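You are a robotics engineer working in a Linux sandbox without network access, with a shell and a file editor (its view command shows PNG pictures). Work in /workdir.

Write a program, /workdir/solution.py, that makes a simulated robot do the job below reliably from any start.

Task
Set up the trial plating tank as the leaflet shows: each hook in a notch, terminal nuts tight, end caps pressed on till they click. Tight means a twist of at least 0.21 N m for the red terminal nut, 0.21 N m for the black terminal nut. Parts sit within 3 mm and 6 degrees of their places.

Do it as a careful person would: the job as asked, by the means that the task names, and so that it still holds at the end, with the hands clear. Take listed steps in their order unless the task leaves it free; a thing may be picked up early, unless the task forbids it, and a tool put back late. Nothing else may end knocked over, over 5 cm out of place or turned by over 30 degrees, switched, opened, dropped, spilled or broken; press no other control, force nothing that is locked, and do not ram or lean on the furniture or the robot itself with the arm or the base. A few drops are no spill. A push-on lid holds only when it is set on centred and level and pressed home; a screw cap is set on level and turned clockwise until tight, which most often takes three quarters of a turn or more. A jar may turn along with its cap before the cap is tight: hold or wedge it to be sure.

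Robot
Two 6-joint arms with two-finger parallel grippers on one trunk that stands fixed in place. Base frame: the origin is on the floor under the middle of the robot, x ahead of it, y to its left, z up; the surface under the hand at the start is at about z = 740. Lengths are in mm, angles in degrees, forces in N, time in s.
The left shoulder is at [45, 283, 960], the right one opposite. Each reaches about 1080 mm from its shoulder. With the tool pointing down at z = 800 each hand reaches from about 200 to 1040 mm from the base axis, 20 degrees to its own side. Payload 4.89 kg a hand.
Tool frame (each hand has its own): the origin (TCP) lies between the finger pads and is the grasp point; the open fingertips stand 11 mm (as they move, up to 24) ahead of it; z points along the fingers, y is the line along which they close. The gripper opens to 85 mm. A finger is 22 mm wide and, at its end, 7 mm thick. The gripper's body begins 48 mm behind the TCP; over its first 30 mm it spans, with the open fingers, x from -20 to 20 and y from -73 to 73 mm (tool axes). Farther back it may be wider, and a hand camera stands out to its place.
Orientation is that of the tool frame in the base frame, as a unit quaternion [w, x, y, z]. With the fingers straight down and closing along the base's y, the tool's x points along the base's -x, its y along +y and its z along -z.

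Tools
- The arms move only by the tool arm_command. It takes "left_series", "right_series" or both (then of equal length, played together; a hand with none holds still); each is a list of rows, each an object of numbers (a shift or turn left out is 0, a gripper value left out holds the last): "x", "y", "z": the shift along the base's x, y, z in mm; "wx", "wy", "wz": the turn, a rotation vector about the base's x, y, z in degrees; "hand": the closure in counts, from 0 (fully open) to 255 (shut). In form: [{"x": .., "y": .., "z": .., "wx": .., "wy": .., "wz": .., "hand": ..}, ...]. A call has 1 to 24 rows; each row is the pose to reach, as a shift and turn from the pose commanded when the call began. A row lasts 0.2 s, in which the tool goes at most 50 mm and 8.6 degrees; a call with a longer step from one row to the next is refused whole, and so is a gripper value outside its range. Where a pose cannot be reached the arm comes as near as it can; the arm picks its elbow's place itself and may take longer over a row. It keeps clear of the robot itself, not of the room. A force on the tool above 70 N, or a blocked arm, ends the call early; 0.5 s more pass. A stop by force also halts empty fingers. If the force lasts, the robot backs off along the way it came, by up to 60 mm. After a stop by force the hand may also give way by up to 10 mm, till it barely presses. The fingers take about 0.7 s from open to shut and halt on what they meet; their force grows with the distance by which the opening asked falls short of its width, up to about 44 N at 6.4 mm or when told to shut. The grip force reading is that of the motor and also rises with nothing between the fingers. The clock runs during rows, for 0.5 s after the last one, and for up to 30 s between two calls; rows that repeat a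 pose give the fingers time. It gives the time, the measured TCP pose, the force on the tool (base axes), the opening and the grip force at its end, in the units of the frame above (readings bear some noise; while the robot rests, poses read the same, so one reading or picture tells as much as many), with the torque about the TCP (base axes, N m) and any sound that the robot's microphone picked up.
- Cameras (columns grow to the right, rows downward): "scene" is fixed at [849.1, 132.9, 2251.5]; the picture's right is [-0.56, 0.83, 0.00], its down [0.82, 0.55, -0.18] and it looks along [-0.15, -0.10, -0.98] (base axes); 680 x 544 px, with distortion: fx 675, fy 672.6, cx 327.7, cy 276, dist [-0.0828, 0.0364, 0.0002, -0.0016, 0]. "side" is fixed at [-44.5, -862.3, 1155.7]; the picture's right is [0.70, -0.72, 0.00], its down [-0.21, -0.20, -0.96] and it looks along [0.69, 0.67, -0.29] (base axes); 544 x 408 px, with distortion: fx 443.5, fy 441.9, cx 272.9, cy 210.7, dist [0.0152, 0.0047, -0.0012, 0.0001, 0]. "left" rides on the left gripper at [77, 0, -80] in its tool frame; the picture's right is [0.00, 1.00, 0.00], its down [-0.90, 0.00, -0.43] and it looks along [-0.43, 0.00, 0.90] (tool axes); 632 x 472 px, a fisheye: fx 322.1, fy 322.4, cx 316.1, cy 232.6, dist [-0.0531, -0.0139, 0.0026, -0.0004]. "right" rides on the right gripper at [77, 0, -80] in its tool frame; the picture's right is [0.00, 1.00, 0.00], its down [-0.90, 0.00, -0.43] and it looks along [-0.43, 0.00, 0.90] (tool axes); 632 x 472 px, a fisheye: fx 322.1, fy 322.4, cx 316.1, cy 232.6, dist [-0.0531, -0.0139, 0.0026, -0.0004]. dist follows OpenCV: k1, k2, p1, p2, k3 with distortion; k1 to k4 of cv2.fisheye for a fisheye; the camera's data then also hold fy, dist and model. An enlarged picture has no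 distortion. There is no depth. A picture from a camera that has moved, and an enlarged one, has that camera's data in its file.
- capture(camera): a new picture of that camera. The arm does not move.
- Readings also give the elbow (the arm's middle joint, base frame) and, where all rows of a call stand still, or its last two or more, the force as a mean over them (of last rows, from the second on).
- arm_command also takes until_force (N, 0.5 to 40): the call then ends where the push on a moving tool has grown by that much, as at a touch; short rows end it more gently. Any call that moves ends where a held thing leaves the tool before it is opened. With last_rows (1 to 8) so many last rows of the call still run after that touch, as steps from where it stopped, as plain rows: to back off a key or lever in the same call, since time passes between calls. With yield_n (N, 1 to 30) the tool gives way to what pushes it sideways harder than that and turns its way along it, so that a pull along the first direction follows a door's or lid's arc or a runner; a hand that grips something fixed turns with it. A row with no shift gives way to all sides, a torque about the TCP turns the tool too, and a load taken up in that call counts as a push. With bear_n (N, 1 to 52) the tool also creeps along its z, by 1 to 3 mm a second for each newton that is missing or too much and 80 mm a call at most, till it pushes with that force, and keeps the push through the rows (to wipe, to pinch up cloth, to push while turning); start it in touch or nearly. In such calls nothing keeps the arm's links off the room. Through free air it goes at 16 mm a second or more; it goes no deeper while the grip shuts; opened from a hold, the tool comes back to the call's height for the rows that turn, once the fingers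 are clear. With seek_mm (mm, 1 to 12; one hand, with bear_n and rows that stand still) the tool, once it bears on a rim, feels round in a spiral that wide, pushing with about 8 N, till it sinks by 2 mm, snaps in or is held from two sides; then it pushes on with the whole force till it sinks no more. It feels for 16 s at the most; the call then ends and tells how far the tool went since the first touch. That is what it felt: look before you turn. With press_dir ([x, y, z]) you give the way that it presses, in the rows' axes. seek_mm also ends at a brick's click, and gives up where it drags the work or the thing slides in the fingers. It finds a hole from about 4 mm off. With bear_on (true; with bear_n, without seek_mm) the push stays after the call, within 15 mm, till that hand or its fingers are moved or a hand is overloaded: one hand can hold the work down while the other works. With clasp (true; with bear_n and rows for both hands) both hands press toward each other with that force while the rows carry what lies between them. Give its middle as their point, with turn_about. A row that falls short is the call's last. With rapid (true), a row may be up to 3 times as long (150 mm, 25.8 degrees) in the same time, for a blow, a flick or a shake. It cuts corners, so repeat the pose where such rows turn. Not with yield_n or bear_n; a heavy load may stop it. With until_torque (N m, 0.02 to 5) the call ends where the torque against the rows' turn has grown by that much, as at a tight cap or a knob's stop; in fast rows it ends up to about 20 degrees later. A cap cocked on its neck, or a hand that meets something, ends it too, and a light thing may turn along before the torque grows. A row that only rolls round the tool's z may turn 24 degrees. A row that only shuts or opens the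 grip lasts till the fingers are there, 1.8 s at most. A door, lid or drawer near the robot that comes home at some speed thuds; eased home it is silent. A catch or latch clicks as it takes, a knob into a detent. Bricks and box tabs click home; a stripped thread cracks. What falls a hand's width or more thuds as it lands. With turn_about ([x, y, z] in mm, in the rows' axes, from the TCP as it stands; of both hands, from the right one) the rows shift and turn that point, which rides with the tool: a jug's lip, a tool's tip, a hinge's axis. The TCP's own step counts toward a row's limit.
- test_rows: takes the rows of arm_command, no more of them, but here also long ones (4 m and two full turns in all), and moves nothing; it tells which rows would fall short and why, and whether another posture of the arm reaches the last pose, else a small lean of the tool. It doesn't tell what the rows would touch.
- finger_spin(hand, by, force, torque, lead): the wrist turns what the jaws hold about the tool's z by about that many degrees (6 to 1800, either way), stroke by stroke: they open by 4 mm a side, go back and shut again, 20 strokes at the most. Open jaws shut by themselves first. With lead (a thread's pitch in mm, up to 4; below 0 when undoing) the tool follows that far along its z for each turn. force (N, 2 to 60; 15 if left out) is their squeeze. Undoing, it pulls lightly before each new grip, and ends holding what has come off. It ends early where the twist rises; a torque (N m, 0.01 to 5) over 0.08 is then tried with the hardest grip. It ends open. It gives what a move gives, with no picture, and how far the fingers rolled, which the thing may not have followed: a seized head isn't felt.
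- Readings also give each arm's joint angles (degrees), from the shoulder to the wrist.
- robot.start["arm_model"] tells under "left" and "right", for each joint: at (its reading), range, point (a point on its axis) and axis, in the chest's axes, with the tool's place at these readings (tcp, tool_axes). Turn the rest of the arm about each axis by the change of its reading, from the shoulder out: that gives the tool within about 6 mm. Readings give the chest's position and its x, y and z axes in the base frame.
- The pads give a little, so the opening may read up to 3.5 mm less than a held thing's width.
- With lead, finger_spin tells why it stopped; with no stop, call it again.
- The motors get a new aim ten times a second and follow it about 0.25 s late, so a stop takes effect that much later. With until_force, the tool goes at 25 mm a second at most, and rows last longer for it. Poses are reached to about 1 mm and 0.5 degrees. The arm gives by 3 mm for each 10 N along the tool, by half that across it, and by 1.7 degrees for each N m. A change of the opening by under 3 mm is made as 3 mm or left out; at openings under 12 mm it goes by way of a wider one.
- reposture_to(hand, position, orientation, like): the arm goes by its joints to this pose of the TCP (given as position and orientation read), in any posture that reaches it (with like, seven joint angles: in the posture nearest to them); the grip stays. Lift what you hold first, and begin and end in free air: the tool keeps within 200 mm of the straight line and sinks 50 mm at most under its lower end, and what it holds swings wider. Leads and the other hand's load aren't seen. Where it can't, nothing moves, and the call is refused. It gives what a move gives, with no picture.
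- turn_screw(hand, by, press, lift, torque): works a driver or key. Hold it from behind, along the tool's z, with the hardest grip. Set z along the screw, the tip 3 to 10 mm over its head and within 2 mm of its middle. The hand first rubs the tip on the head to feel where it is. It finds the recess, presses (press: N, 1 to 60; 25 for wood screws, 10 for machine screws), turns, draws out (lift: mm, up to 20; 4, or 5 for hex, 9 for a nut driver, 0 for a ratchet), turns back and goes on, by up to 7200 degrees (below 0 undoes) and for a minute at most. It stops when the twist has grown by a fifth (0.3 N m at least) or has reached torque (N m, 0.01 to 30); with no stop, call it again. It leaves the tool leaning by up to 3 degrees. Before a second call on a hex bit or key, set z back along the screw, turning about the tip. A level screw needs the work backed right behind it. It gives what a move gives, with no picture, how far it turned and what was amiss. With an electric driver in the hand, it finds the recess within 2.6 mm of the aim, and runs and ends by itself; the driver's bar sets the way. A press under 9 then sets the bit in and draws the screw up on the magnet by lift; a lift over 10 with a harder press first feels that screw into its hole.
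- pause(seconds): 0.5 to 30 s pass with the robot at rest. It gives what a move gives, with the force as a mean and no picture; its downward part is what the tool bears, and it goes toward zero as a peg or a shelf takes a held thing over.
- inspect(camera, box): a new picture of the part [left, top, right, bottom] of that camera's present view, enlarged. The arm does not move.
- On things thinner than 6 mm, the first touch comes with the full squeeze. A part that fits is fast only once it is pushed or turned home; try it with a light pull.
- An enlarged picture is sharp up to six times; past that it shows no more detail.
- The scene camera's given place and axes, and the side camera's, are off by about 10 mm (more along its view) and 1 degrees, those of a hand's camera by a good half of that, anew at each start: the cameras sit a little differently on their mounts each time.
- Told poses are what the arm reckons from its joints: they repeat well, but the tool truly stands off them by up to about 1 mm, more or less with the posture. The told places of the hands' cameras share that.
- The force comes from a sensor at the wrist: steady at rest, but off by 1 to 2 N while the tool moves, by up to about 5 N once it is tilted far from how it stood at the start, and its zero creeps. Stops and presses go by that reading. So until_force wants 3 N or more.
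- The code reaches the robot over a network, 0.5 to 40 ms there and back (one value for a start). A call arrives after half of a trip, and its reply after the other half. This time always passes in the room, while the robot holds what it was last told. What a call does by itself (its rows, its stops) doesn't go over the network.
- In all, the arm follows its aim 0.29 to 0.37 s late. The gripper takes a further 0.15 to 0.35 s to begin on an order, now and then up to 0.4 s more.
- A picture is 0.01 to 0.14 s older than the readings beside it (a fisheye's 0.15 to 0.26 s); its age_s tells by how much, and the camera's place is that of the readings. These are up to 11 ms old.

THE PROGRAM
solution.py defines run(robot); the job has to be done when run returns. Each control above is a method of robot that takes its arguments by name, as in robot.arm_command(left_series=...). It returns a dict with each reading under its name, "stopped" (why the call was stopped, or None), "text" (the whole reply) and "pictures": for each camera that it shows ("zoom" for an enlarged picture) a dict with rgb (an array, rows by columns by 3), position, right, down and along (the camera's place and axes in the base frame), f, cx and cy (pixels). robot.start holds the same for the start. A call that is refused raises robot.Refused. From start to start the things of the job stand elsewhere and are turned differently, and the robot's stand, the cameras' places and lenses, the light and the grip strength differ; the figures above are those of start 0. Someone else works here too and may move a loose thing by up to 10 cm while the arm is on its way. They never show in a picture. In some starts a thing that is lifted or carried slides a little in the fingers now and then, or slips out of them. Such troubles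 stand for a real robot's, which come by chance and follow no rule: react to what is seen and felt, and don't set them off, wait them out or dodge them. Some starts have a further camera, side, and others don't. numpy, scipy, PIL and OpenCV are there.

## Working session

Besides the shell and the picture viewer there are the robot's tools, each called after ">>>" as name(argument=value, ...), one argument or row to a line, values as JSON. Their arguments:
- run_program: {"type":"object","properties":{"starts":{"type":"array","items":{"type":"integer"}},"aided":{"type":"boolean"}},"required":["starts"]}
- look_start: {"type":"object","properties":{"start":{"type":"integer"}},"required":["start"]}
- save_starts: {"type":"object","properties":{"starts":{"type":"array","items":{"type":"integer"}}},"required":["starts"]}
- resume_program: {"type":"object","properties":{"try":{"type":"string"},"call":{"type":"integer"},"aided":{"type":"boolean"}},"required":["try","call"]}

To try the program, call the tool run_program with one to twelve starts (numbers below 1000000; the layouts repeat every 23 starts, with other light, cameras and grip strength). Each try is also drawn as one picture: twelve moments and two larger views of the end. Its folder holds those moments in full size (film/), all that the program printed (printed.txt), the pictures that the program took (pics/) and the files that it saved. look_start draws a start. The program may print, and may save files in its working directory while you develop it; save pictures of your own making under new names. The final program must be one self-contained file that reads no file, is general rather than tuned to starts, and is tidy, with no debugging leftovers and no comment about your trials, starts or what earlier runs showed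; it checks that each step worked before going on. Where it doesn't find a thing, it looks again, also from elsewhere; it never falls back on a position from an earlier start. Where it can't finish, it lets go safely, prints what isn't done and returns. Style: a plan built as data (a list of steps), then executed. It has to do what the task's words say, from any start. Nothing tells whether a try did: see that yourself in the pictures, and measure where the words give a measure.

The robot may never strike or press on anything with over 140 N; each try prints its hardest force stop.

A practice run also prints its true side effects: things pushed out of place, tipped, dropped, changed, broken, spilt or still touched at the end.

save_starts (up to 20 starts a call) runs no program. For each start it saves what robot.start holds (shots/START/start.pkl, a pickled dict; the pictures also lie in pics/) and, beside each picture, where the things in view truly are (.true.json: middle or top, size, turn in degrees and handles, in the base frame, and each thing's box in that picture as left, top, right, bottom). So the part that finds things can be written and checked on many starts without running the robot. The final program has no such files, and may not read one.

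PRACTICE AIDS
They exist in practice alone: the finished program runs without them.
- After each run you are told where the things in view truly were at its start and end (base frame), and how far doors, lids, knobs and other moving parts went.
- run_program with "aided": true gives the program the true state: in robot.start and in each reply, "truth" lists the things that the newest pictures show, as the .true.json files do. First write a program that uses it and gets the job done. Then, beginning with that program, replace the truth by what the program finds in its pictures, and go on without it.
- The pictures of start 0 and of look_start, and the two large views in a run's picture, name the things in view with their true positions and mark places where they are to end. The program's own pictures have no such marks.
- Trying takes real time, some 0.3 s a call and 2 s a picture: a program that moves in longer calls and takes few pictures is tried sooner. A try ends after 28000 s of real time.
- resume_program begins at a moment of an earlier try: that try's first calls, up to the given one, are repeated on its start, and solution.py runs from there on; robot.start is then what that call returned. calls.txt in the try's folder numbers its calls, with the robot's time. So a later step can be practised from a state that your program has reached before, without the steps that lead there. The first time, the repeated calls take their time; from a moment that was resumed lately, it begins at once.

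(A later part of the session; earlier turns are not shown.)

>>> run_program(
  starts=[29,32,33,34,35,36,37,38,39,42,43,45],
)

```text
start 29: the program ran to its end; ended at 3203 s after 1475 calls; force stops 0; side effects: none; picture: runs/022_start29/film.png
truly, at the start (base frame, mm): trial tank middle [825.0, 30.0, 811.0], turned -90.0 degrees; anode bar middle [851.0, 237.0, 761.0], turned 6.0 degrees; nickel anode middle [1048.0, -312.0, 745.0], turned 72.0 degrees; nickel anode middle [650.0, -37.0, 745.0], turned -112.0 degrees; cathode bar middle [843.0, 320.0, 761.0], turned 6.0 degrees; brass test panel middle [970.0, -71.0, 744.0], turned -19.0 degrees; brass test panel middle [1005.0, -412.0, 761.0], turned 74.0 degrees; brass test panel middle [744.0, -191.0, 744.0], turned -160.0 degrees; anode bar middle [847.0, 279.0, 761.0], turned 6.0 degrees; nickel anode middle [769.0, -327.0, 745.0], turned -20.0 degrees; nickel anode middle [939.0, -406.0, 798.0], turned -139.0 degrees; immersion heater middle [916.0, 431.0, 820.0], turned -80.0 degrees; stem thermometer middle [804.0, 475.0, 796.0], turned 62.0 degrees; air pipe middle [859.0, 420.0, 817.0], turned -80.0 degrees; red terminal nut middle [631.0, 84.0, 751.0], turned 78.0 degrees; end cap middle [671.0, -151.0, 749.0], turned 176.0 degrees
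truly, at the end (base frame, mm): trial tank middle [824.0, 30.0, 811.0], turned -90.0 degrees; anode bar middle [850.0, 29.0, 870.0], turned -90.0 degrees; nickel anode middle [421.0, 0.0, 741.0], turned 84.0 degrees; nickel anode middle [749.0, -11.0, 828.0], turned -90.0 degrees; cathode bar middle [799.0, 30.0, 870.0], turned -90.0 degrees; brass test panel middle [799.0, 90.0, 828.0], turned -90.0 degrees; brass test panel middle [799.0, -30.0, 828.0], turned -90.0 degrees; brass test panel middle [799.0, 29.0, 828.0], turned -90.0 degrees; anode bar middle [750.0, 30.0, 870.0], turned -90.0 degrees; nickel anode middle [749.0, 69.0, 828.0], turned -90.0 degrees; nickel anode middle [850.0, 69.0, 828.0], turned -90.0 degrees; immersion heater middle [903.0, 100.0, 833.0], turned -89.0 degrees; stem thermometer middle [903.0, 30.0, 822.0], turned -126.0 degrees; air pipe middle [902.0, -40.0, 830.0], turned -53.0 degrees; red terminal nut middle [849.0, -95.0, 884.0], turned -170.0 degrees; end cap middle [799.0, -95.0, 882.0], turned -155.0 degrees
Stopped early: no anode can be got at.
Not done: back anode at 40 mm.
1977 338 1475 334

start 32: the program ran to its end; ended at 2276 s after 986 calls; force stops 0; side effects: none; picture: runs/022_start32/film.png
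truly, at the start (base frame, mm): trial tank middle [620.0, -13.0, 811.0], turned -88.0 degrees; anode bar middle [631.0, 183.0, 761.0], turned 0.0 degrees; nickel anode middle [456.0, -191.0, 745.0], turned 161.0 degrees; nickel anode middle [786.0, 5.0, 795.0], turned 102.0 degrees; cathode bar middle [696.0, 277.0, 761.0], turned 6.0 degrees; brass test panel middle [673.0, -478.0, 744.0], turned 91.0 degrees; brass test panel middle [432.0, -370.0, 744.0], turned -17.0 degrees; brass test panel middle [449.0, -91.0, 744.0], turned 124.0 degrees; anode bar middle [631.0, 225.0, 761.0], turned 0.0 degrees; nickel anode middle [819.0, -287.0, 745.0], turned 72.0 degrees; nickel anode middle [830.0, -406.0, 745.0], turned 52.0 degrees; immersion heater middle [698.0, 377.0, 820.0], turned -91.0 degrees; stem thermometer middle [781.0, 424.0, 754.0], turned 112.0 degrees; air pipe middle [640.0, 377.0, 817.0], turned -91.0 degrees; red terminal nut middle [375.0, -140.0, 751.0], turned 174.0 degrees; end cap middle [467.0, -4.0, 749.0], turned -135.0 degrees
truly, at the end (base frame, mm): trial tank middle [619.0, -13.0, 811.0], turned -89.0 degrees; anode bar middle [644.0, -13.0, 870.0], turned 92.0 degrees; nickel anode middle [546.0, -56.0, 828.0], turned -87.0 degrees; nickel anode middle [543.0, 26.0, 828.0], turned -88.0 degrees; cathode bar middle [595.0, -13.0, 870.0], turned -89.0 degrees; brass test panel middle [596.0, -74.0, 828.0], turned -88.0 degrees; brass test panel middle [593.0, 48.0, 828.0], turned -88.0 degrees; brass test panel middle [595.0, -14.0, 828.0], turned -88.0 degrees; anode bar middle [545.0, -15.0, 870.0], turned 92.0 degrees; nickel anode middle [645.0, -52.0, 828.0], turned -88.0 degrees; nickel anode middle [643.0, 27.0, 828.0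], turned -88.0 degrees; immersion heater middle [696.0, 59.0, 833.0], turned -89.0 degrees; stem thermometer middle [698.0, -11.0, 822.0], turned 0.0 degrees; air pipe middle [699.0, -81.0, 830.0], turned 154.0 degrees; red terminal nut middle [647.0, -137.0, 884.0], turned -60.0 degrees; end cap middle [641.0, 112.0, 882.0], turned -84.0 degrees
The tank is set up.
1419 110 986 210

start 33: the program ran to its end; ended at 2792 s after 1290 calls; force stops 0; side effects: none; picture: runs/022_start33/film.png
truly, at the start (base frame, mm): trial tank middle [628.0, -142.0, 811.0], turned 9.0 degrees; anode bar middle [764.0, 35.0, 761.0], turned 0.0 degrees; nickel anode middle [822.0, -599.0, 797.0], turned -180.0 degrees; nickel anode middle [854.0, -391.0, 750.0], turned -106.0 degrees; cathode bar middle [837.0, 124.0, 761.0], turned 6.0 degrees; brass test panel middle [791.0, -294.0, 744.0], turned -103.0 degrees; brass test panel middle [727.0, -415.0, 747.0], turned -64.0 degrees; brass test panel middle [919.0, -480.0, 744.0], turned 117.0 degrees; anode bar middle [764.0, 77.0, 761.0], turned 0.0 degrees; nickel anode middle [590.0, -481.0, 745.0], turned 64.0 degrees; nickel anode middle [754.0, -460.0, 750.0], turned 96.0 degrees; immersion heater middle [879.0, 222.0, 820.0], turned -90.0 degrees; stem thermometer middle [913.0, 302.0, 750.0], turned 160.0 degrees; air pipe middle [821.0, 221.0, 817.0], turned -90.0 degrees; red terminal nut middle [888.0, -118.0, 751.0], turned 2.0 degrees; end cap middle [858.0, -222.0, 749.0], turned 76.0 degrees
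truly, at the end (base frame, mm): trial tank middle [628.0, -142.0, 811.0], turned 9.0 degrees; anode bar middle [625.0, -117.0, 870.0], turned 9.0 degrees; nickel anode middle [601.0, -223.0, 828.0], turned 8.0 degrees; nickel anode middle [585.0, -124.0, 828.0], turned 9.0 degrees; cathode bar middle [632.0, -166.0, 870.0], turned 9.0 degrees; brass test panel middle [691.0, -156.0, 828.0], turned 6.0 degrees; brass test panel middle [633.0, -166.0, 828.0], turned 9.0 degrees; brass test panel middle [573.0, -176.0, 828.0], turned 9.0 degrees; anode bar middle [641.0, -216.0, 870.0], turned 9.0 degrees; nickel anode middle [680.0, -210.0, 828.0], turned 7.0 degrees; nickel anode middle [665.0, -112.0, 828.0], turned 9.0 degrees; immersion heater middle [547.0, -76.0, 833.0], turned -170.0 degrees; stem thermometer middle [616.0, -65.0, 822.0], turned -164.0 degrees; air pipe middle [685.0, -54.0, 830.0], turned -179.0 degrees; red terminal nut middle [748.0, -97.0, 884.0], turned 162.0 degrees; end cap middle [501.0, -137.0, 882.0], turned 70.0 degrees
The tank is set up.
1638 116 1290 297

start 34: the program ran to its end; ended at 3130 s after 1501 calls; force stops 0; side effects: none; picture: runs/022_start34/film.png
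truly, at the start (base frame, mm): trial tank middle [687.0, -103.0, 811.0], turned -2.0 degrees; anode bar middle [679.0, 69.0, 761.0], turned 1.0 degrees; nickel anode middle [701.0, -263.0, 745.0], turned -68.0 degrees; nickel anode middle [525.0, -265.0, 745.0], turned -93.0 degrees; cathode bar middle [677.0, 153.0, 761.0], turned 1.0 degrees; brass test panel middle [752.0, -343.0, 750.0], turned -90.0 degrees; brass test panel middle [654.0, -469.0, 744.0], turned 179.0 degrees; brass test panel middle [875.0, -521.0, 744.0], turned 31.0 degrees; anode bar middle [678.0, 111.0, 761.0], turned 1.0 degrees; nickel anode middle [798.0, -545.0, 750.0], turned -149.0 degrees; nickel anode middle [865.0, -392.0, 745.0], turned 43.0 degrees; immersion heater middle [773.0, 278.0, 820.0], turned -88.0 degrees; stem thermometer middle [664.0, 348.0, 750.0], turned 86.0 degrees; air pipe middle [715.0, 276.0, 817.0], turned -88.0 degrees; red terminal nut middle [476.0, -104.0, 751.0], turned 8.0 degrees; end cap middle [776.0, -270.0, 749.0], turned -5.0 degrees
truly, at the end (base frame, mm): trial tank middle [687.0, -103.0, 811.0], turned -2.0 degrees; anode bar middle [689.0, -78.0, 870.0], turned 178.0 degrees; nickel anode middle [729.0, -79.0, 828.0], turned -3.0 degrees; nickel anode middle [724.0, -179.0, 828.0], turned -2.0 degrees; cathode bar middle [686.0, -127.0, 870.0], turned 178.0 degrees; brass test panel middle [747.0, -131.0, 828.0], turned -3.0 degrees; brass test panel middle [687.0, -127.0, 828.0], turned -2.0 degrees; brass test panel middle [627.0, -126.0, 828.0], turned -2.0 degrees; anode bar middle [685.0, -177.0, 870.0], turned -2.0 degrees; nickel anode middle [646.0, -176.0, 828.0], turned -3.0 degrees; nickel anode middle [649.0, -77.0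, 828.0], turned -2.0 degrees; immersion heater middle [621.0, -21.0, 833.0], turned 177.0 degrees; stem thermometer middle [691.0, -24.0, 822.0], turned -29.0 degrees; air pipe middle [760.0, -27.0, 830.0], turned 42.0 degrees; red terminal nut middle [813.0, -82.0, 884.0], turned 14.0 degrees; end cap middle [811.0, -132.0, 882.0], turned -43.0 degrees
The tank is set up.
1765 146 1501 335

start 35: the program ran to its end; ended at 2345 s after 1010 calls; force stops 0; side effects: none; picture: runs/022_start35/film.png
truly, at the start (base frame, mm): trial tank middle [552.0, 12.0, 811.0], turned 169.0 degrees; anode bar middle [740.0, 181.0, 761.0], turned 1.0 degrees; nickel anode middle [794.0, -483.0, 745.0], turned 62.0 degrees; nickel anode middle [787.0, -368.0, 753.0], turned -175.0 degrees; cathode bar middle [715.0, 272.0, 761.0], turned 176.0 degrees; brass test panel middle [692.0, -190.0, 744.0], turned 175.0 degrees; brass test panel middle [832.0, -306.0, 759.0], turned -95.0 degrees; brass test panel middle [559.0, -443.0, 744.0], turned -38.0 degrees; anode bar middle [739.0, 223.0, 761.0], turned 1.0 degrees; nickel anode middle [848.0, -212.0, 750.0], turned -42.0 degrees; nickel anode middle [877.0, -439.0, 745.0], turned 27.0 degrees; immersion heater middle [856.0, 369.0, 820.0], turned -84.0 degrees; stem thermometer middle [899.0, 393.0, 808.0], turned -90.0 degrees; air pipe middle [799.0, 363.0, 817.0], turned -84.0 degrees; red terminal nut middle [855.0, -41.0, 751.0], turned 132.0 degrees; end cap middle [649.0, -265.0, 749.0], turned 145.0 degrees
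truly, at the end (base frame, mm): trial tank middle [552.0, 12.0, 811.0], turned 169.0 degrees; anode bar middle [566.0, 84.0, 870.0], turned -11.0 degrees; nickel anode middle [526.0, 91.0, 828.0], turned 169.0 degrees; nickel anode middle [508.0, -6.0, 828.0], turned 170.0 degrees; cathode bar middle [557.0, 36.0, 870.0], turned 169.0 degrees; brass test panel middle [557.0, 36.0, 828.0], turned 170.0 degrees; brass test panel middle [498.0, 47.0, 828.0], turned 170.0 degrees; brass test panel middle [616.0, 24.0, 828.0], turned 169.0 degrees; anode bar middle [548.0, -13.0, 870.0], turned -11.0 degrees; nickel anode middle [588.0, -20.0, 828.0], turned 169.0 degrees; nickel anode middle [606.0, 77.0, 828.0], turned 170.0 degrees; immersion heater middle [606.0, -79.0, 833.0], turned 169.0 degrees; stem thermometer middle [538.0, -66.0, 822.0], turned -128.0 degrees; air pipe middle [469.0, -53.0, 830.0], turned -161.0 degrees; red terminal nut middle [425.0, 10.0, 884.0], turned 155.0 degrees; end cap middle [689.0, 62.0, 882.0], turned -166.0 degrees
The tank is set up.
1515 135 1010 217

start 36: the program ran to its end; ended at 4523 s after 2756 calls; force stops 0; side effects: none; picture: runs/022_start36/film.png
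truly, at the start (base frame, mm): trial tank middle [740.0, -165.0, 811.0], turned -93.0 degrees; anode bar middle [774.0, 38.0, 761.0], turned -8.0 degrees; nickel anode middle [875.0, -545.0, 748.0], turned 127.0 degrees; nickel anode middle [569.0, -425.0, 745.0], turned -153.0 degrees; cathode bar middle [785.0, 121.0, 761.0], turned -8.0 degrees; brass test panel middle [663.0, -520.0, 744.0], turned 167.0 degrees; brass test panel middle [507.0, -348.0, 761.0], turned 99.0 degrees; brass test panel middle [862.0, -363.0, 744.0], turned -140.0 degrees; anode bar middle [779.0, 79.0, 761.0], turned -8.0 degrees; nickel anode middle [966.0, -572.0, 745.0], turned 60.0 degrees; nickel anode middle [658.0, -393.0, 745.0], turned -124.0 degrees; immersion heater middle [856.0, 224.0, 820.0], turned -94.0 degrees; stem thermometer middle [709.0, 268.0, 755.0], turned 29.0 degrees; air pipe middle [798.0, 228.0, 817.0], turned -94.0 degrees; red terminal nut middle [589.0, -209.0, 751.0], turned 49.0 degrees; end cap middle [540.0, -343.0, 749.0], turned 111.0 degrees
truly, at the end (base frame, mm): trial tank middle [739.0, -165.0, 811.0], turned -93.0 degrees; anode bar middle [765.0, -166.0, 870.0], turned 87.0 degrees; nickel anode middle [875.0, -547.0, 748.0], turned 131.0 degrees; nickel anode middle [569.0, -425.0, 745.0], turned -153.0 degrees; cathode bar middle [714.0, -164.0, 870.0], turned -93.0 degrees; brass test panel middle [663.0, -520.0, 744.0], turned 167.0 degrees; brass test panel middle [507.0, -348.0, 761.0], turned 99.0 degrees; brass test panel middle [862.0, -368.0, 744.0], turned -136.0 degrees; anode bar middle [665.0, -161.0, 870.0], turned -93.0 degrees; nickel anode middle [966.0, -572.0, 745.0], turned 60.0 degrees; nickel anode middle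 [658.0, -393.0, 745.0], turned -124.0 degrees; immersion heater middle [822.0, -100.0, 833.0], turned -94.0 degrees; stem thermometer middle [818.0, -169.0, 822.0], turned 27.0 degrees; air pipe middle [814.0, -239.0, 830.0], turned -112.0 degrees; red terminal nut middle [572.0, -11.0, 754.0], turned -107.0 degrees; end cap middle [540.0, -343.0, 749.0], turned 111.0 degrees
Stopped early: no further red nut was found.
Not done: back red nut, front end cap, middle end cap, back end cap, panel at -60 mm, panel at 0 mm, panel at 60 mm, front anode at -40 mm, front anode at 40 mm, back anode at -40 mm, back anode at 40 mm.
2379 261 2756 817

start 37: the program ran to its end; ended at 2514 s after 1101 calls; force stops 0; side effects: none; picture: runs/022_start37/film.png
truly, at the start (base frame, mm): trial tank middle [699.0, -19.0, 811.0], turned -84.0 degrees; anode bar middle [707.0, 179.0, 761.0], turned 1.0 degrees; nickel anode middle [680.0, -271.0, 748.0], turned -37.0 degrees; nickel anode middle [529.0, -174.0, 745.0], turned 103.0 degrees; cathode bar middle [648.0, 428.0, 747.0], turned 178.0 degrees; brass test panel middle [898.0, -275.0, 744.0], turned 81.0 degrees; brass test panel middle [808.0, -455.0, 744.0], turned -21.0 degrees; brass test panel middle [600.0, -450.0, 744.0], turned -114.0 degrees; anode bar middle [706.0, 221.0, 761.0], turned 1.0 degrees; nickel anode middle [524.0, -383.0, 745.0], turned -32.0 degrees; nickel anode middle [893.0, -369.0, 745.0], turned 80.0 degrees; immersion heater middle [745.0, 335.0, 820.0], turned -93.0 degrees; stem thermometer middle [906.0, 434.0, 796.0], turned 56.0 degrees; air pipe middle [687.0, 338.0, 817.0], turned -93.0 degrees; red terminal nut middle [501.0, -109.0, 751.0], turned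 -50.0 degrees; end cap middle [547.0, -112.0, 749.0], turned 75.0 degrees
truly, at the end (base frame, mm): trial tank middle [699.0, -19.0, 811.0], turned -84.0 degrees; anode bar middle [725.0, -17.0, 870.0], turned 96.0 degrees; nickel anode middle [730.0, -57.0, 828.0], turned -83.0 degrees; nickel anode middle [620.0, 12.0, 828.0], turned -84.0 degrees; cathode bar middle [675.0, -22.0, 870.0], turned 96.0 degrees; brass test panel middle [682.0, -82.0, 828.0], turned -83.0 degrees; brass test panel middle [675.0, -22.0, 828.0], turned -84.0 degrees; brass test panel middle [669.0, 37.0, 828.0], turned -83.0 degrees; anode bar middle [625.0, -28.0, 870.0], turned -84.0 degrees; nickel anode middle [721.0, 22.0, 828.0], turned -84.0 degrees; nickel anode middle [629.0, -68.0, 828.0], turned -84.0 degrees; immersion heater middle [770.0, 59.0, 833.0], turned -85.0 degrees; stem thermometer middle [778.0, -11.0, 822.0], turned 70.0 degrees; air pipe middle [785.0, -80.0, 830.0], turned 67.0 degrees; red terminal nut middle [639.0, -151.0, 884.0], turned -130.0 degrees; end cap middle [711.0, 108.0, 882.0], turned -64.0 degrees
The tank is set up.
1551 120 1101 233

start 38: the program ran to its end; ended at 2858 s after 1356 calls; force stops 0; side effects: none; picture: runs/022_start38/film.png
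truly, at the start (base frame, mm): trial tank middle [691.0, 46.0, 811.0], turned 180.0 degrees; anode bar middle [503.0, 159.0, 747.0], turned 91.0 degrees; nickel anode middle [665.0, -373.0, 750.0], turned 154.0 degrees; nickel anode middle [873.0, -355.0, 745.0], turned 58.0 degrees; cathode bar middle [684.0, 458.0, 747.0], turned -180.0 degrees; brass test panel middle [798.0, -278.0, 747.0], turned 109.0 degrees; brass test panel middle [817.0, -137.0, 744.0], turned 176.0 degrees; brass test panel middle [751.0, -211.0, 750.0], turned -98.0 degrees; anode bar middle [691.0, 255.0, 761.0], turned -3.0 degrees; nickel anode middle [496.0, -259.0, 745.0], turned 21.0 degrees; nickel anode middle [842.0, -211.0, 793.0], turned 134.0 degrees; immersion heater middle [767.0, 381.0, 820.0], turned -94.0 degrees; stem thermometer middle [665.0, 306.0, 750.0], turned -135.0 degrees; air pipe middle [709.0, 385.0, 817.0], turned -94.0 degrees; red terminal nut middle [563.0, -116.0, 751.0], turned -39.0 degrees; end cap middle [625.0, -177.0, 749.0], turned 91.0 degrees
truly, at the end (base frame, mm): trial tank middle [691.0, 46.0, 811.0], turned -180.0 degrees; anode bar middle [692.0, 21.0, 870.0], turned 0.0 degrees; nickel anode middle [651.0, 22.0, 828.0], turned -180.0 degrees; nickel anode middle [732.0, 21.0, 828.0], turned -179.0 degrees; cathode bar middle [691.0, 70.0, 870.0], turned -180.0 degrees; brass test panel middle [631.0, 70.0, 828.0], turned 180.0 degrees; brass test panel middle [752.0, 70.0, 828.0], turned -179.0 degrees; brass test panel middle [690.0, 71.0, 828.0], turned -179.0 degrees; anode bar middle [691.0, 121.0, 870.0], turned 0.0 degrees; nickel anode middle [652.0, 120.0, 828.0], turned -180.0 degrees; nickel anode middle [731.0, 121.0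, 828.0], turned -179.0 degrees; immersion heater middle [761.0, -33.0, 833.0], turned 178.0 degrees; stem thermometer middle [691.0, -33.0, 822.0], turned -107.0 degrees; air pipe middle [621.0, -33.0, 830.0], turned 156.0 degrees; red terminal nut middle [566.0, 20.0, 884.0], turned 37.0 degrees; end cap middle [816.0, 120.0, 882.0], turned 90.0 degrees
The tank is set up.
1710 130 1356 313

start 39: the program ran to its end; ended at 2617 s after 1176 calls; force stops 0; side effects: none; picture: runs/022_start39/film.png
truly, at the start (base frame, mm): trial tank middle [692.0, -27.0, 811.0], turned -88.0 degrees; anode bar middle [504.0, 16.0, 747.0], turned 78.0 degrees; nickel anode middle [826.0, -219.0, 745.0], turned 157.0 degrees; nickel anode middle [682.0, -457.0, 745.0], turned -145.0 degrees; cathode bar middle [589.0, 313.0, 747.0], turned 1.0 degrees; brass test panel middle [852.0, -287.0, 744.0], turned 116.0 degrees; brass test panel middle [720.0, -334.0, 806.0], turned -62.0 degrees; brass test panel middle [440.0, -347.0, 744.0], turned -72.0 degrees; anode bar middle [513.0, 195.0, 756.0], turned -180.0 degrees; nickel anode middle [639.0, -318.0, 745.0], turned 2.0 degrees; nickel anode middle [875.0, -424.0, 745.0], turned 88.0 degrees; immersion heater middle [763.0, 404.0, 820.0], turned -76.0 degrees; stem thermometer middle [584.0, 475.0, 796.0], turned -76.0 degrees; air pipe middle [707.0, 389.0, 817.0], turned -76.0 degrees; red terminal nut middle [422.0, -116.0, 751.0], turned -100.0 degrees; end cap middle [459.0, -206.0, 749.0], turned -82.0 degrees
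truly, at the end (base frame, mm): trial tank middle [691.0, -27.0, 811.0], turned -89.0 degrees; anode bar middle [717.0, -26.0, 870.0], turned 92.0 degrees; nickel anode middle [615.0, 12.0, 828.0], turned -88.0 degrees; nickel anode middle [718.0, -67.0, 828.0], turned -88.0 degrees; cathode bar middle [667.0, -28.0, 870.0], turned -89.0 degrees; brass test panel middle [669.0, -89.0, 828.0], turned -88.0 degrees; brass test panel middle [665.0, 32.0, 828.0], turned -89.0 degrees; brass test panel middle [667.0, -29.0, 828.0], turned -88.0 degrees; anode bar middle [616.0, -29.0, 870.0], turned -88.0 degrees; nickel anode middle [715.0, 14.0, 828.0], turned -88.0 degrees; nickel anode middle [617.0, -70.0, 828.0], turned -88.0 degrees; immersion heater middle [768.0, 45.0, 833.0], turned -88.0 degrees; stem thermometer middle [770.0, -25.0, 822.0], turned -164.0 degrees; air pipe middle [772.0, -94.0, 830.0], turned 9.0 degrees; red terminal nut middle [620.0, -154.0, 884.0], turned 19.0 degrees; end cap middle [613.0, 96.0, 882.0], turned -24.0 degrees
The tank is set up.
1580 135 1176 256

start 42: the program ran to its end; ended at 4020 s after 2240 calls; force stops 0; side effects: none; picture: runs/022_start42/film.png
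truly, at the start (base frame, mm): trial tank middle [639.0, -92.0, 811.0], turned 170.0 degrees; anode bar middle [787.0, 71.0, 761.0], turned 0.0 degrees; nickel anode middle [851.0, -171.0, 745.0], turned -154.0 degrees; nickel anode middle [880.0, -615.0, 745.0], turned 30.0 degrees; cathode bar middle [775.0, 172.0, 761.0], turned -1.0 degrees; brass test panel middle [511.0, -341.0, 744.0], turned -63.0 degrees; brass test panel middle [666.0, -530.0, 744.0], turned 2.0 degrees; brass test panel middle [559.0, -448.0, 744.0], turned 130.0 degrees; anode bar middle [774.0, 130.0, 761.0], turned -1.0 degrees; nickel anode middle [692.0, -232.0, 745.0], turned 79.0 degrees; nickel anode middle [821.0, -585.0, 763.0], turned -85.0 degrees; immersion heater middle [804.0, 256.0, 820.0], turned -114.0 degrees; stem thermometer middle [573.0, 248.0, 750.0], turned -12.0 degrees; air pipe middle [751.0, 279.0, 817.0], turned -114.0 degrees; red terminal nut middle [680.0, -376.0, 751.0], turned -163.0 degrees; end cap middle [694.0, -327.0, 749.0], turned 140.0 degrees
truly, at the end (base frame, mm): trial tank middle [638.0, -93.0, 811.0], turned 170.0 degrees; anode bar middle [634.0, -118.0, 870.0], turned -10.0 degrees; nickel anode middle [851.0, -171.0, 745.0], turned -154.0 degrees; nickel anode middle [880.0, -615.0, 745.0], turned 30.0 degrees; cathode bar middle [642.0, -69.0, 870.0], turned -10.0 degrees; brass test panel middle [511.0, -341.0, 744.0], turned -63.0 degrees; brass test panel middle [666.0, -530.0, 744.0], turned 2.0 degrees; brass test panel middle [559.0, -448.0, 744.0], turned 130.0 degrees; anode bar middle [651.0, -20.0, 870.0], turned -10.0 degrees; nickel anode middle [400.0, 200.0, 745.0], turned 112.0 degrees; nickel anode middle [821.0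, -585.0, 763.0], turned -85.0 degrees; immersion heater middle [693.0, -183.0, 833.0], turned 170.0 degrees; stem thermometer middle [624.0, -170.0, 822.0], turned -32.0 degrees; air pipe middle [555.0, -158.0, 830.0], turned 114.0 degrees; red terminal nut middle [510.0, -95.0, 884.0], turned -149.0 degrees; end cap middle [519.0, -46.0, 882.0], turned -51.0 degrees
Stopped early: no further cap was found.
Not done: back end cap, panel at -60 mm, panel at 0 mm, panel at 60 mm, front anode at -40 mm, front anode at 40 mm, back anode at -40 mm, back anode at 40 mm.
2212 264 2240 659

start 43: the program ran to its end; ended at 3583 s after 1877 calls; force stops 0; side effects: none; picture: runs/022_start43/film.png
truly, at the start (base frame, mm): trial tank middle [632.0, 19.0, 811.0], turned -89.0 degrees; anode bar middle [458.0, 209.0, 747.0], turned 93.0 degrees; nickel anode middle [803.0, -343.0, 745.0], turned 20.0 degrees; nickel anode middle [751.0, -395.0, 794.0], turned -124.0 degrees; cathode bar middle [648.0, 303.0, 761.0], turned -2.0 degrees; brass test panel middle [580.0, -184.0, 750.0], turned -113.0 degrees; brass test panel middle [470.0, -267.0, 744.0], turned 16.0 degrees; brass test panel middle [689.0, -351.0, 752.0], turned 96.0 degrees; anode bar middle [647.0, 261.0, 761.0], turned -2.0 degrees; nickel anode middle [779.0, -86.0, 745.0], turned -156.0 degrees; nickel anode middle [589.0, -277.0, 750.0], turned 108.0 degrees; immersion heater middle [680.0, 393.0, 820.0], turned -92.0 degrees; stem thermometer middle [685.0, 504.0, 757.0], turned -122.0 degrees; air pipe middle [622.0, 395.0, 817.0], turned -92.0 degrees; red terminal nut middle [464.0, 28.0, 751.0], turned 16.0 degrees; end cap middle [564.0, -182.0, 749.0], turned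 93.0 degrees
truly, at the end (base frame, mm): trial tank middle [630.0, 20.0, 811.0], turned -89.0 degrees; anode bar middle [656.0, 20.0, 870.0], turned -89.0 degrees; nickel anode middle [556.0, 58.0, 828.0], turned -89.0 degrees; nickel anode middle [557.0, -22.0, 828.0], turned -89.0 degrees; cathode bar middle [605.0, 19.0, 870.0], turned -89.0 degrees; brass test panel middle [606.0, 19.0, 828.0], turned -88.0 degrees; brass test panel middle [603.0, 80.0, 828.0], turned -88.0 degrees; brass test panel middle [607.0, -40.0, 828.0], turned -89.0 degrees; anode bar middle [557.0, 18.0, 870.0], turned 91.0 degrees; nickel anode middle [656.0, -20.0, 828.0], turned -89.0 degrees; nickel anode middle [655.0, 61.0, 828.0], turned -88.0 degrees; immersion heater middle [708.0, 91.0, 833.0], turned -88.0 degrees; stem thermometer middle [710.0, 21.0, 822.0], turned -74.0 degrees; air pipe middle [711.0, -48.0, 830.0], turned -103.0 degrees; red terminal nut middle [659.0, -105.0, 884.0], turned -142.0 degrees; end cap middle [653.0, 145.0, 882.0], turned 93.0 degrees
The tank is set up.
2066 185 1877 462

start 45: the program ran to its end; ended at 2704 s after 1177 calls; force stops 0; side effects: none; picture: runs/022_start45/film.png
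truly, at the start (base frame, mm): trial tank middle [630.0, -91.0, 811.0], turned -90.0 degrees; anode bar middle [590.0, 118.0, 761.0], turned 2.0 degrees; nickel anode middle [440.0, -119.0, 745.0], turned -79.0 degrees; nickel anode middle [772.0, -473.0, 749.0], turned -149.0 degrees; cathode bar middle [664.0, 213.0, 761.0], turned 8.0 degrees; brass test panel middle [557.0, -293.0, 744.0], turned 129.0 degrees; brass test panel middle [503.0, -225.0, 744.0], turned 51.0 degrees; brass test panel middle [844.0, -327.0, 744.0], turned 95.0 degrees; anode bar middle [589.0, 160.0, 761.0], turned 2.0 degrees; nickel anode middle [733.0, -369.0, 748.0], turned 157.0 degrees; nickel anode middle [475.0, -364.0, 745.0], turned 15.0 degrees; immersion heater middle [716.0, 340.0, 820.0], turned -75.0 degrees; stem thermometer middle [561.0, 309.0, 808.0], turned -144.0 degrees; air pipe middle [660.0, 325.0, 817.0], turned -75.0 degrees; red terminal nut middle [784.0, -133.0, 751.0], turned 87.0 degrees; end cap middle [432.0, -65.0, 749.0], turned 76.0 degrees
truly, at the end (base frame, mm): trial tank middle [626.0, -90.0, 811.0], turned -90.0 degrees; anode bar middle [652.0, -91.0, 870.0], turned 90.0 degrees; nickel anode middle [553.0, -131.0, 828.0], turned -90.0 degrees; nickel anode middle [651.0, -51.0, 828.0], turned -90.0 degrees; cathode bar middle [602.0, -90.0, 870.0], turned -90.0 degrees; brass test panel middle [603.0, -30.0, 828.0], turned -90.0 degrees; brass test panel middle [601.0, -151.0, 828.0], turned -91.0 degrees; brass test panel middle [602.0, -90.0, 828.0], turned -90.0 degrees; anode bar middle [552.0, -90.0, 870.0], turned 90.0 degrees; nickel anode middle [651.0, -132.0, 828.0], turned -90.0 degrees; nickel anode middle [552.0, -51.0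, 828.0], turned -89.0 degrees; immersion heater middle [706.0, -21.0, 833.0], turned -92.0 degrees; stem thermometer middle [705.0, -91.0, 822.0], turned 131.0 degrees; air pipe middle [705.0, -161.0, 830.0], turned -109.0 degrees; red terminal nut middle [651.0, -216.0, 884.0], turned -97.0 degrees; end cap middle [601.0, -215.0, 882.0], turned 112.0 degrees
The tank is set up.
1644 144 1177 262
```

```bash
cd /workdir; ls; wc -l src/*; ls runs | tail -20
```

```text
cache
pics
runs
shots
solution.py
src
src_ctx4
src_ctx6
start0
w
   129 src/00_head.py
   149 src/10_shape.py
    83 src/15_models.py
   173 src/20_fit.py
    78 src/30_world.py
   338 src/40_arm.py
   158 src/50_lines.py
   295 src/55_detect.py
   237 src/60_scout.py
   460 src/70_grips.py
    77 src/75_room.py
   130 src/78_inspect.py
   357 src/80_work.py
    46 src/90_job.py
  2710 total
021_start0
021_start1
021_start2
021_start3
021_start4
021_start5
021_start7
021_start8
022_start29
022_start32
022_start33
022_start34
022_start35
022_start36
022_start37
022_start38
022_start39
022_start42
022_start43
022_start45
```

```bash
cd /workdir; export OMP_NUM_THREADS=1 OPENBLAS_NUM_THREADS=1; python3 w/tr.py '022_start29' ; python3 w/tr.py '022_start36'; python3 w/tr.py '022_start42'
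```

```text
022_start29 (cf)(cf)(cf)(cf)(cf)(cf)(cf)(cf)(cf)(cf)(comb) #-2 SLIDErack(reloc) kr<c329 no free way for the right arm>r<c329 no free way for the right arm>r<c329 no free way for the right arm>r<c329 no free way for the right arm>r<c329 no free way for the right arm>r<c329 no free way for the right arm>r<c329 no free way for the right arm>r<c329 no free way for the right arm>r(cf) #-1 SLIDErack(reloc) #0 ks0, #1 khs3, #2 ks0, #3 ks1, #4 ks1, #5 k<shut 14.10><g2 0.21 0.69 [-0.4,1.1,0.5,3.7,0.2,4.3] n26>r(cf) ks0, #6 ks8,T #7 kr(cf) ks8,T #8 ks8,T #9 ks4,* #10 ks3,* #11 kr(cf) ks3,* #12 khs2, #13 khs1, #14 k<sight F 0.14 n72>(cf(comb)[[<panel [1009,-415,760] z[0.0,-0.98,-0.19] s0.72>]] no) k<shut 1.90><g2 0.46 0.46 [3.7,2.3,-1.6,-1.5,2.8,4.0] n74>r(cf(comb)[[<panel [424,-2,754] z[0.99,-0.15,-0.0] s0.68>]] no) khs-0, #15 khs-0, #16 khs-0, #17 SLIDErack(reloc)(cf(comb)[[<anode [1001,-527,751] z[0.8,-0.6,0.0] s0.62>]] no)(cf) kr(cf) kr(cf) ks6, #18 kr(cf(comb) no)(AGAIN)(SEARCH)(comb)[[<anode [730,52,765] z[0.0,1.0,-0.0] s0.60>]](AGAIN)(cf)(AGAIN)(cf)(AGAIN) #-1 SLIDErack(reloc) END@3203
022_start36 (cf)(cf)(cf)(cf)(cf)(cf)(cf)(cf)(cf)(cf)(cf)(cf)(comb)(cf)(comb) #-2 SLIDErack(reloc)(cf)(cf) k<c387 stopped in row 10 (right hand): the held thing left the tool; the commanded pose is now the measured one><c387 the right arm was stopped in row 10 (right hand): the held thing left the tool; the commanded pose is now the ><LOAD right 0.00 20.00 <panel [870,-371,791] z[-0.63,0.74,0.22] s0.00>>(SEARCH)(comb) k<shut 18.00>r(cf) #-1 SLIDErack(reloc) #0 ks<g2 0.60 0.61 [0.3,-1.5,-0.7,-0.4,-0.0,-6.4] n6>s<g2 0.65 0.65 [-0.2,1.2,0.5,0.0,-0.0,-4.3] n7>r(cf(comb)[[<heater [423,177,751] z[0.58,0.81,0.07] s0.60>]] no) ks<c548 arm_command stopped in row 7 (left hand): the held thing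 left the tool; the commanded pose is now the measured one><c548 the left arm did not get there (stopped in row 7 (left hand): the held thing left the tool; the commanded pose><LOAD left 0.00 26.00 <heater [556,187,813] z[0.69,0.56,0.45] s0.00>>(SEARCH)(comb)[[<heater [493,172,751] z[0.7,0.71,0.06] s0.54>]] ks<g2 0.64 0.64 [0.2,-1.1,-0.2,0.4,-0.2,-7.4] n13>s0, #1 k<sight F 0.12 n16>(cf(comb) no)(AGAIN)(SEARCH)(comb)[[<thermometer [709,268,754] z[0.54,-0.82,0.22] s0.80>]] khs-0, #2 ks-0, #3 ks<g2 0.64 0.64 [0.4,0.2,-2.3,0.7,-0.1,-0.1] n28>0, #4 ks1, #5 ks<g2 0.52 0.52 [-2.3,1.1,-6.9,-2.1,7.2,2.4] n36>h<c976 arm_command stopped in row 7 (right hand): the held thing left the tool; the commanded pose is now the measured one><c976 the right arm did not get there (stopped in row 7 (right hand): the held thing left the tool; the commanded po><LOAD right 0.00 13.20 <anode bar [600,-154,925] z[0.03,0.26,0.96] s0.00>>(SEARCH)(comb)[[<anode bar [538,-96,749] z[0.96,-0.27,-0.01] s0.57>]] khs0, #6 ks8,T #7 k<sight F 0.15 n46>(cf(comb)[[<black nut [730,-663,751] z[-0.0,-0.02,1.0] s0.54>]] no) ks8,T #8 kr(cf) ks<c1189 arm_command stopped in row 11 (right hand): the held thing left the tool; the commanded pose is now the measured one><HEARD thud,thud><c1189 the right arm did not get there (stopped in row 11 (right hand): the held thing left the tool; the commanded p><LOAD right 0.00 27.20 <red nut [586,72,918] z[-0.09,-0.1,0.99] s0.00>>(SEARCH)(comb)(AGAIN)(SEARCH)(comb)(AGAIN)(SEARCH)(comb)(AGAIN)(SEARCH)(comb)(AGAIN) #-1 END@4523
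022_start42 (cf)(cf)(cf(comb) no)(cf)(cf)(cf)(cf)(cf) #-2 SLIDEtank(reloc)(cf) kr(cf) #-1 SLIDEtank(reloc) #0 ks0, #1 ks98,3, #2 ks0, #3 ks1, #4 ks1, #5 ks0, #6 ks8,T #7 ks8,T #8 ks8,T #9 ks4,* #10 ks3,* #11 ks<c654 arm_command stopped in row 14 (right hand): the held thing left the tool; the commanded pose is now the measured one><c654 the right arm did not get there (stopped in row 14 (right hand): the held thing left the tool; the commanded p><HEARD thud><LOAD right 0.00 18.00 <cap [757,-140,915] z[0.0,0.0,1.0] s0.00>>(SEARCH)(comb)(AGAIN)(SEARCH)(comb)(AGAIN)(SEARCH)(comb)(AGAIN)(SEARCH)(comb)(AGAIN) #-1 END@4019
```

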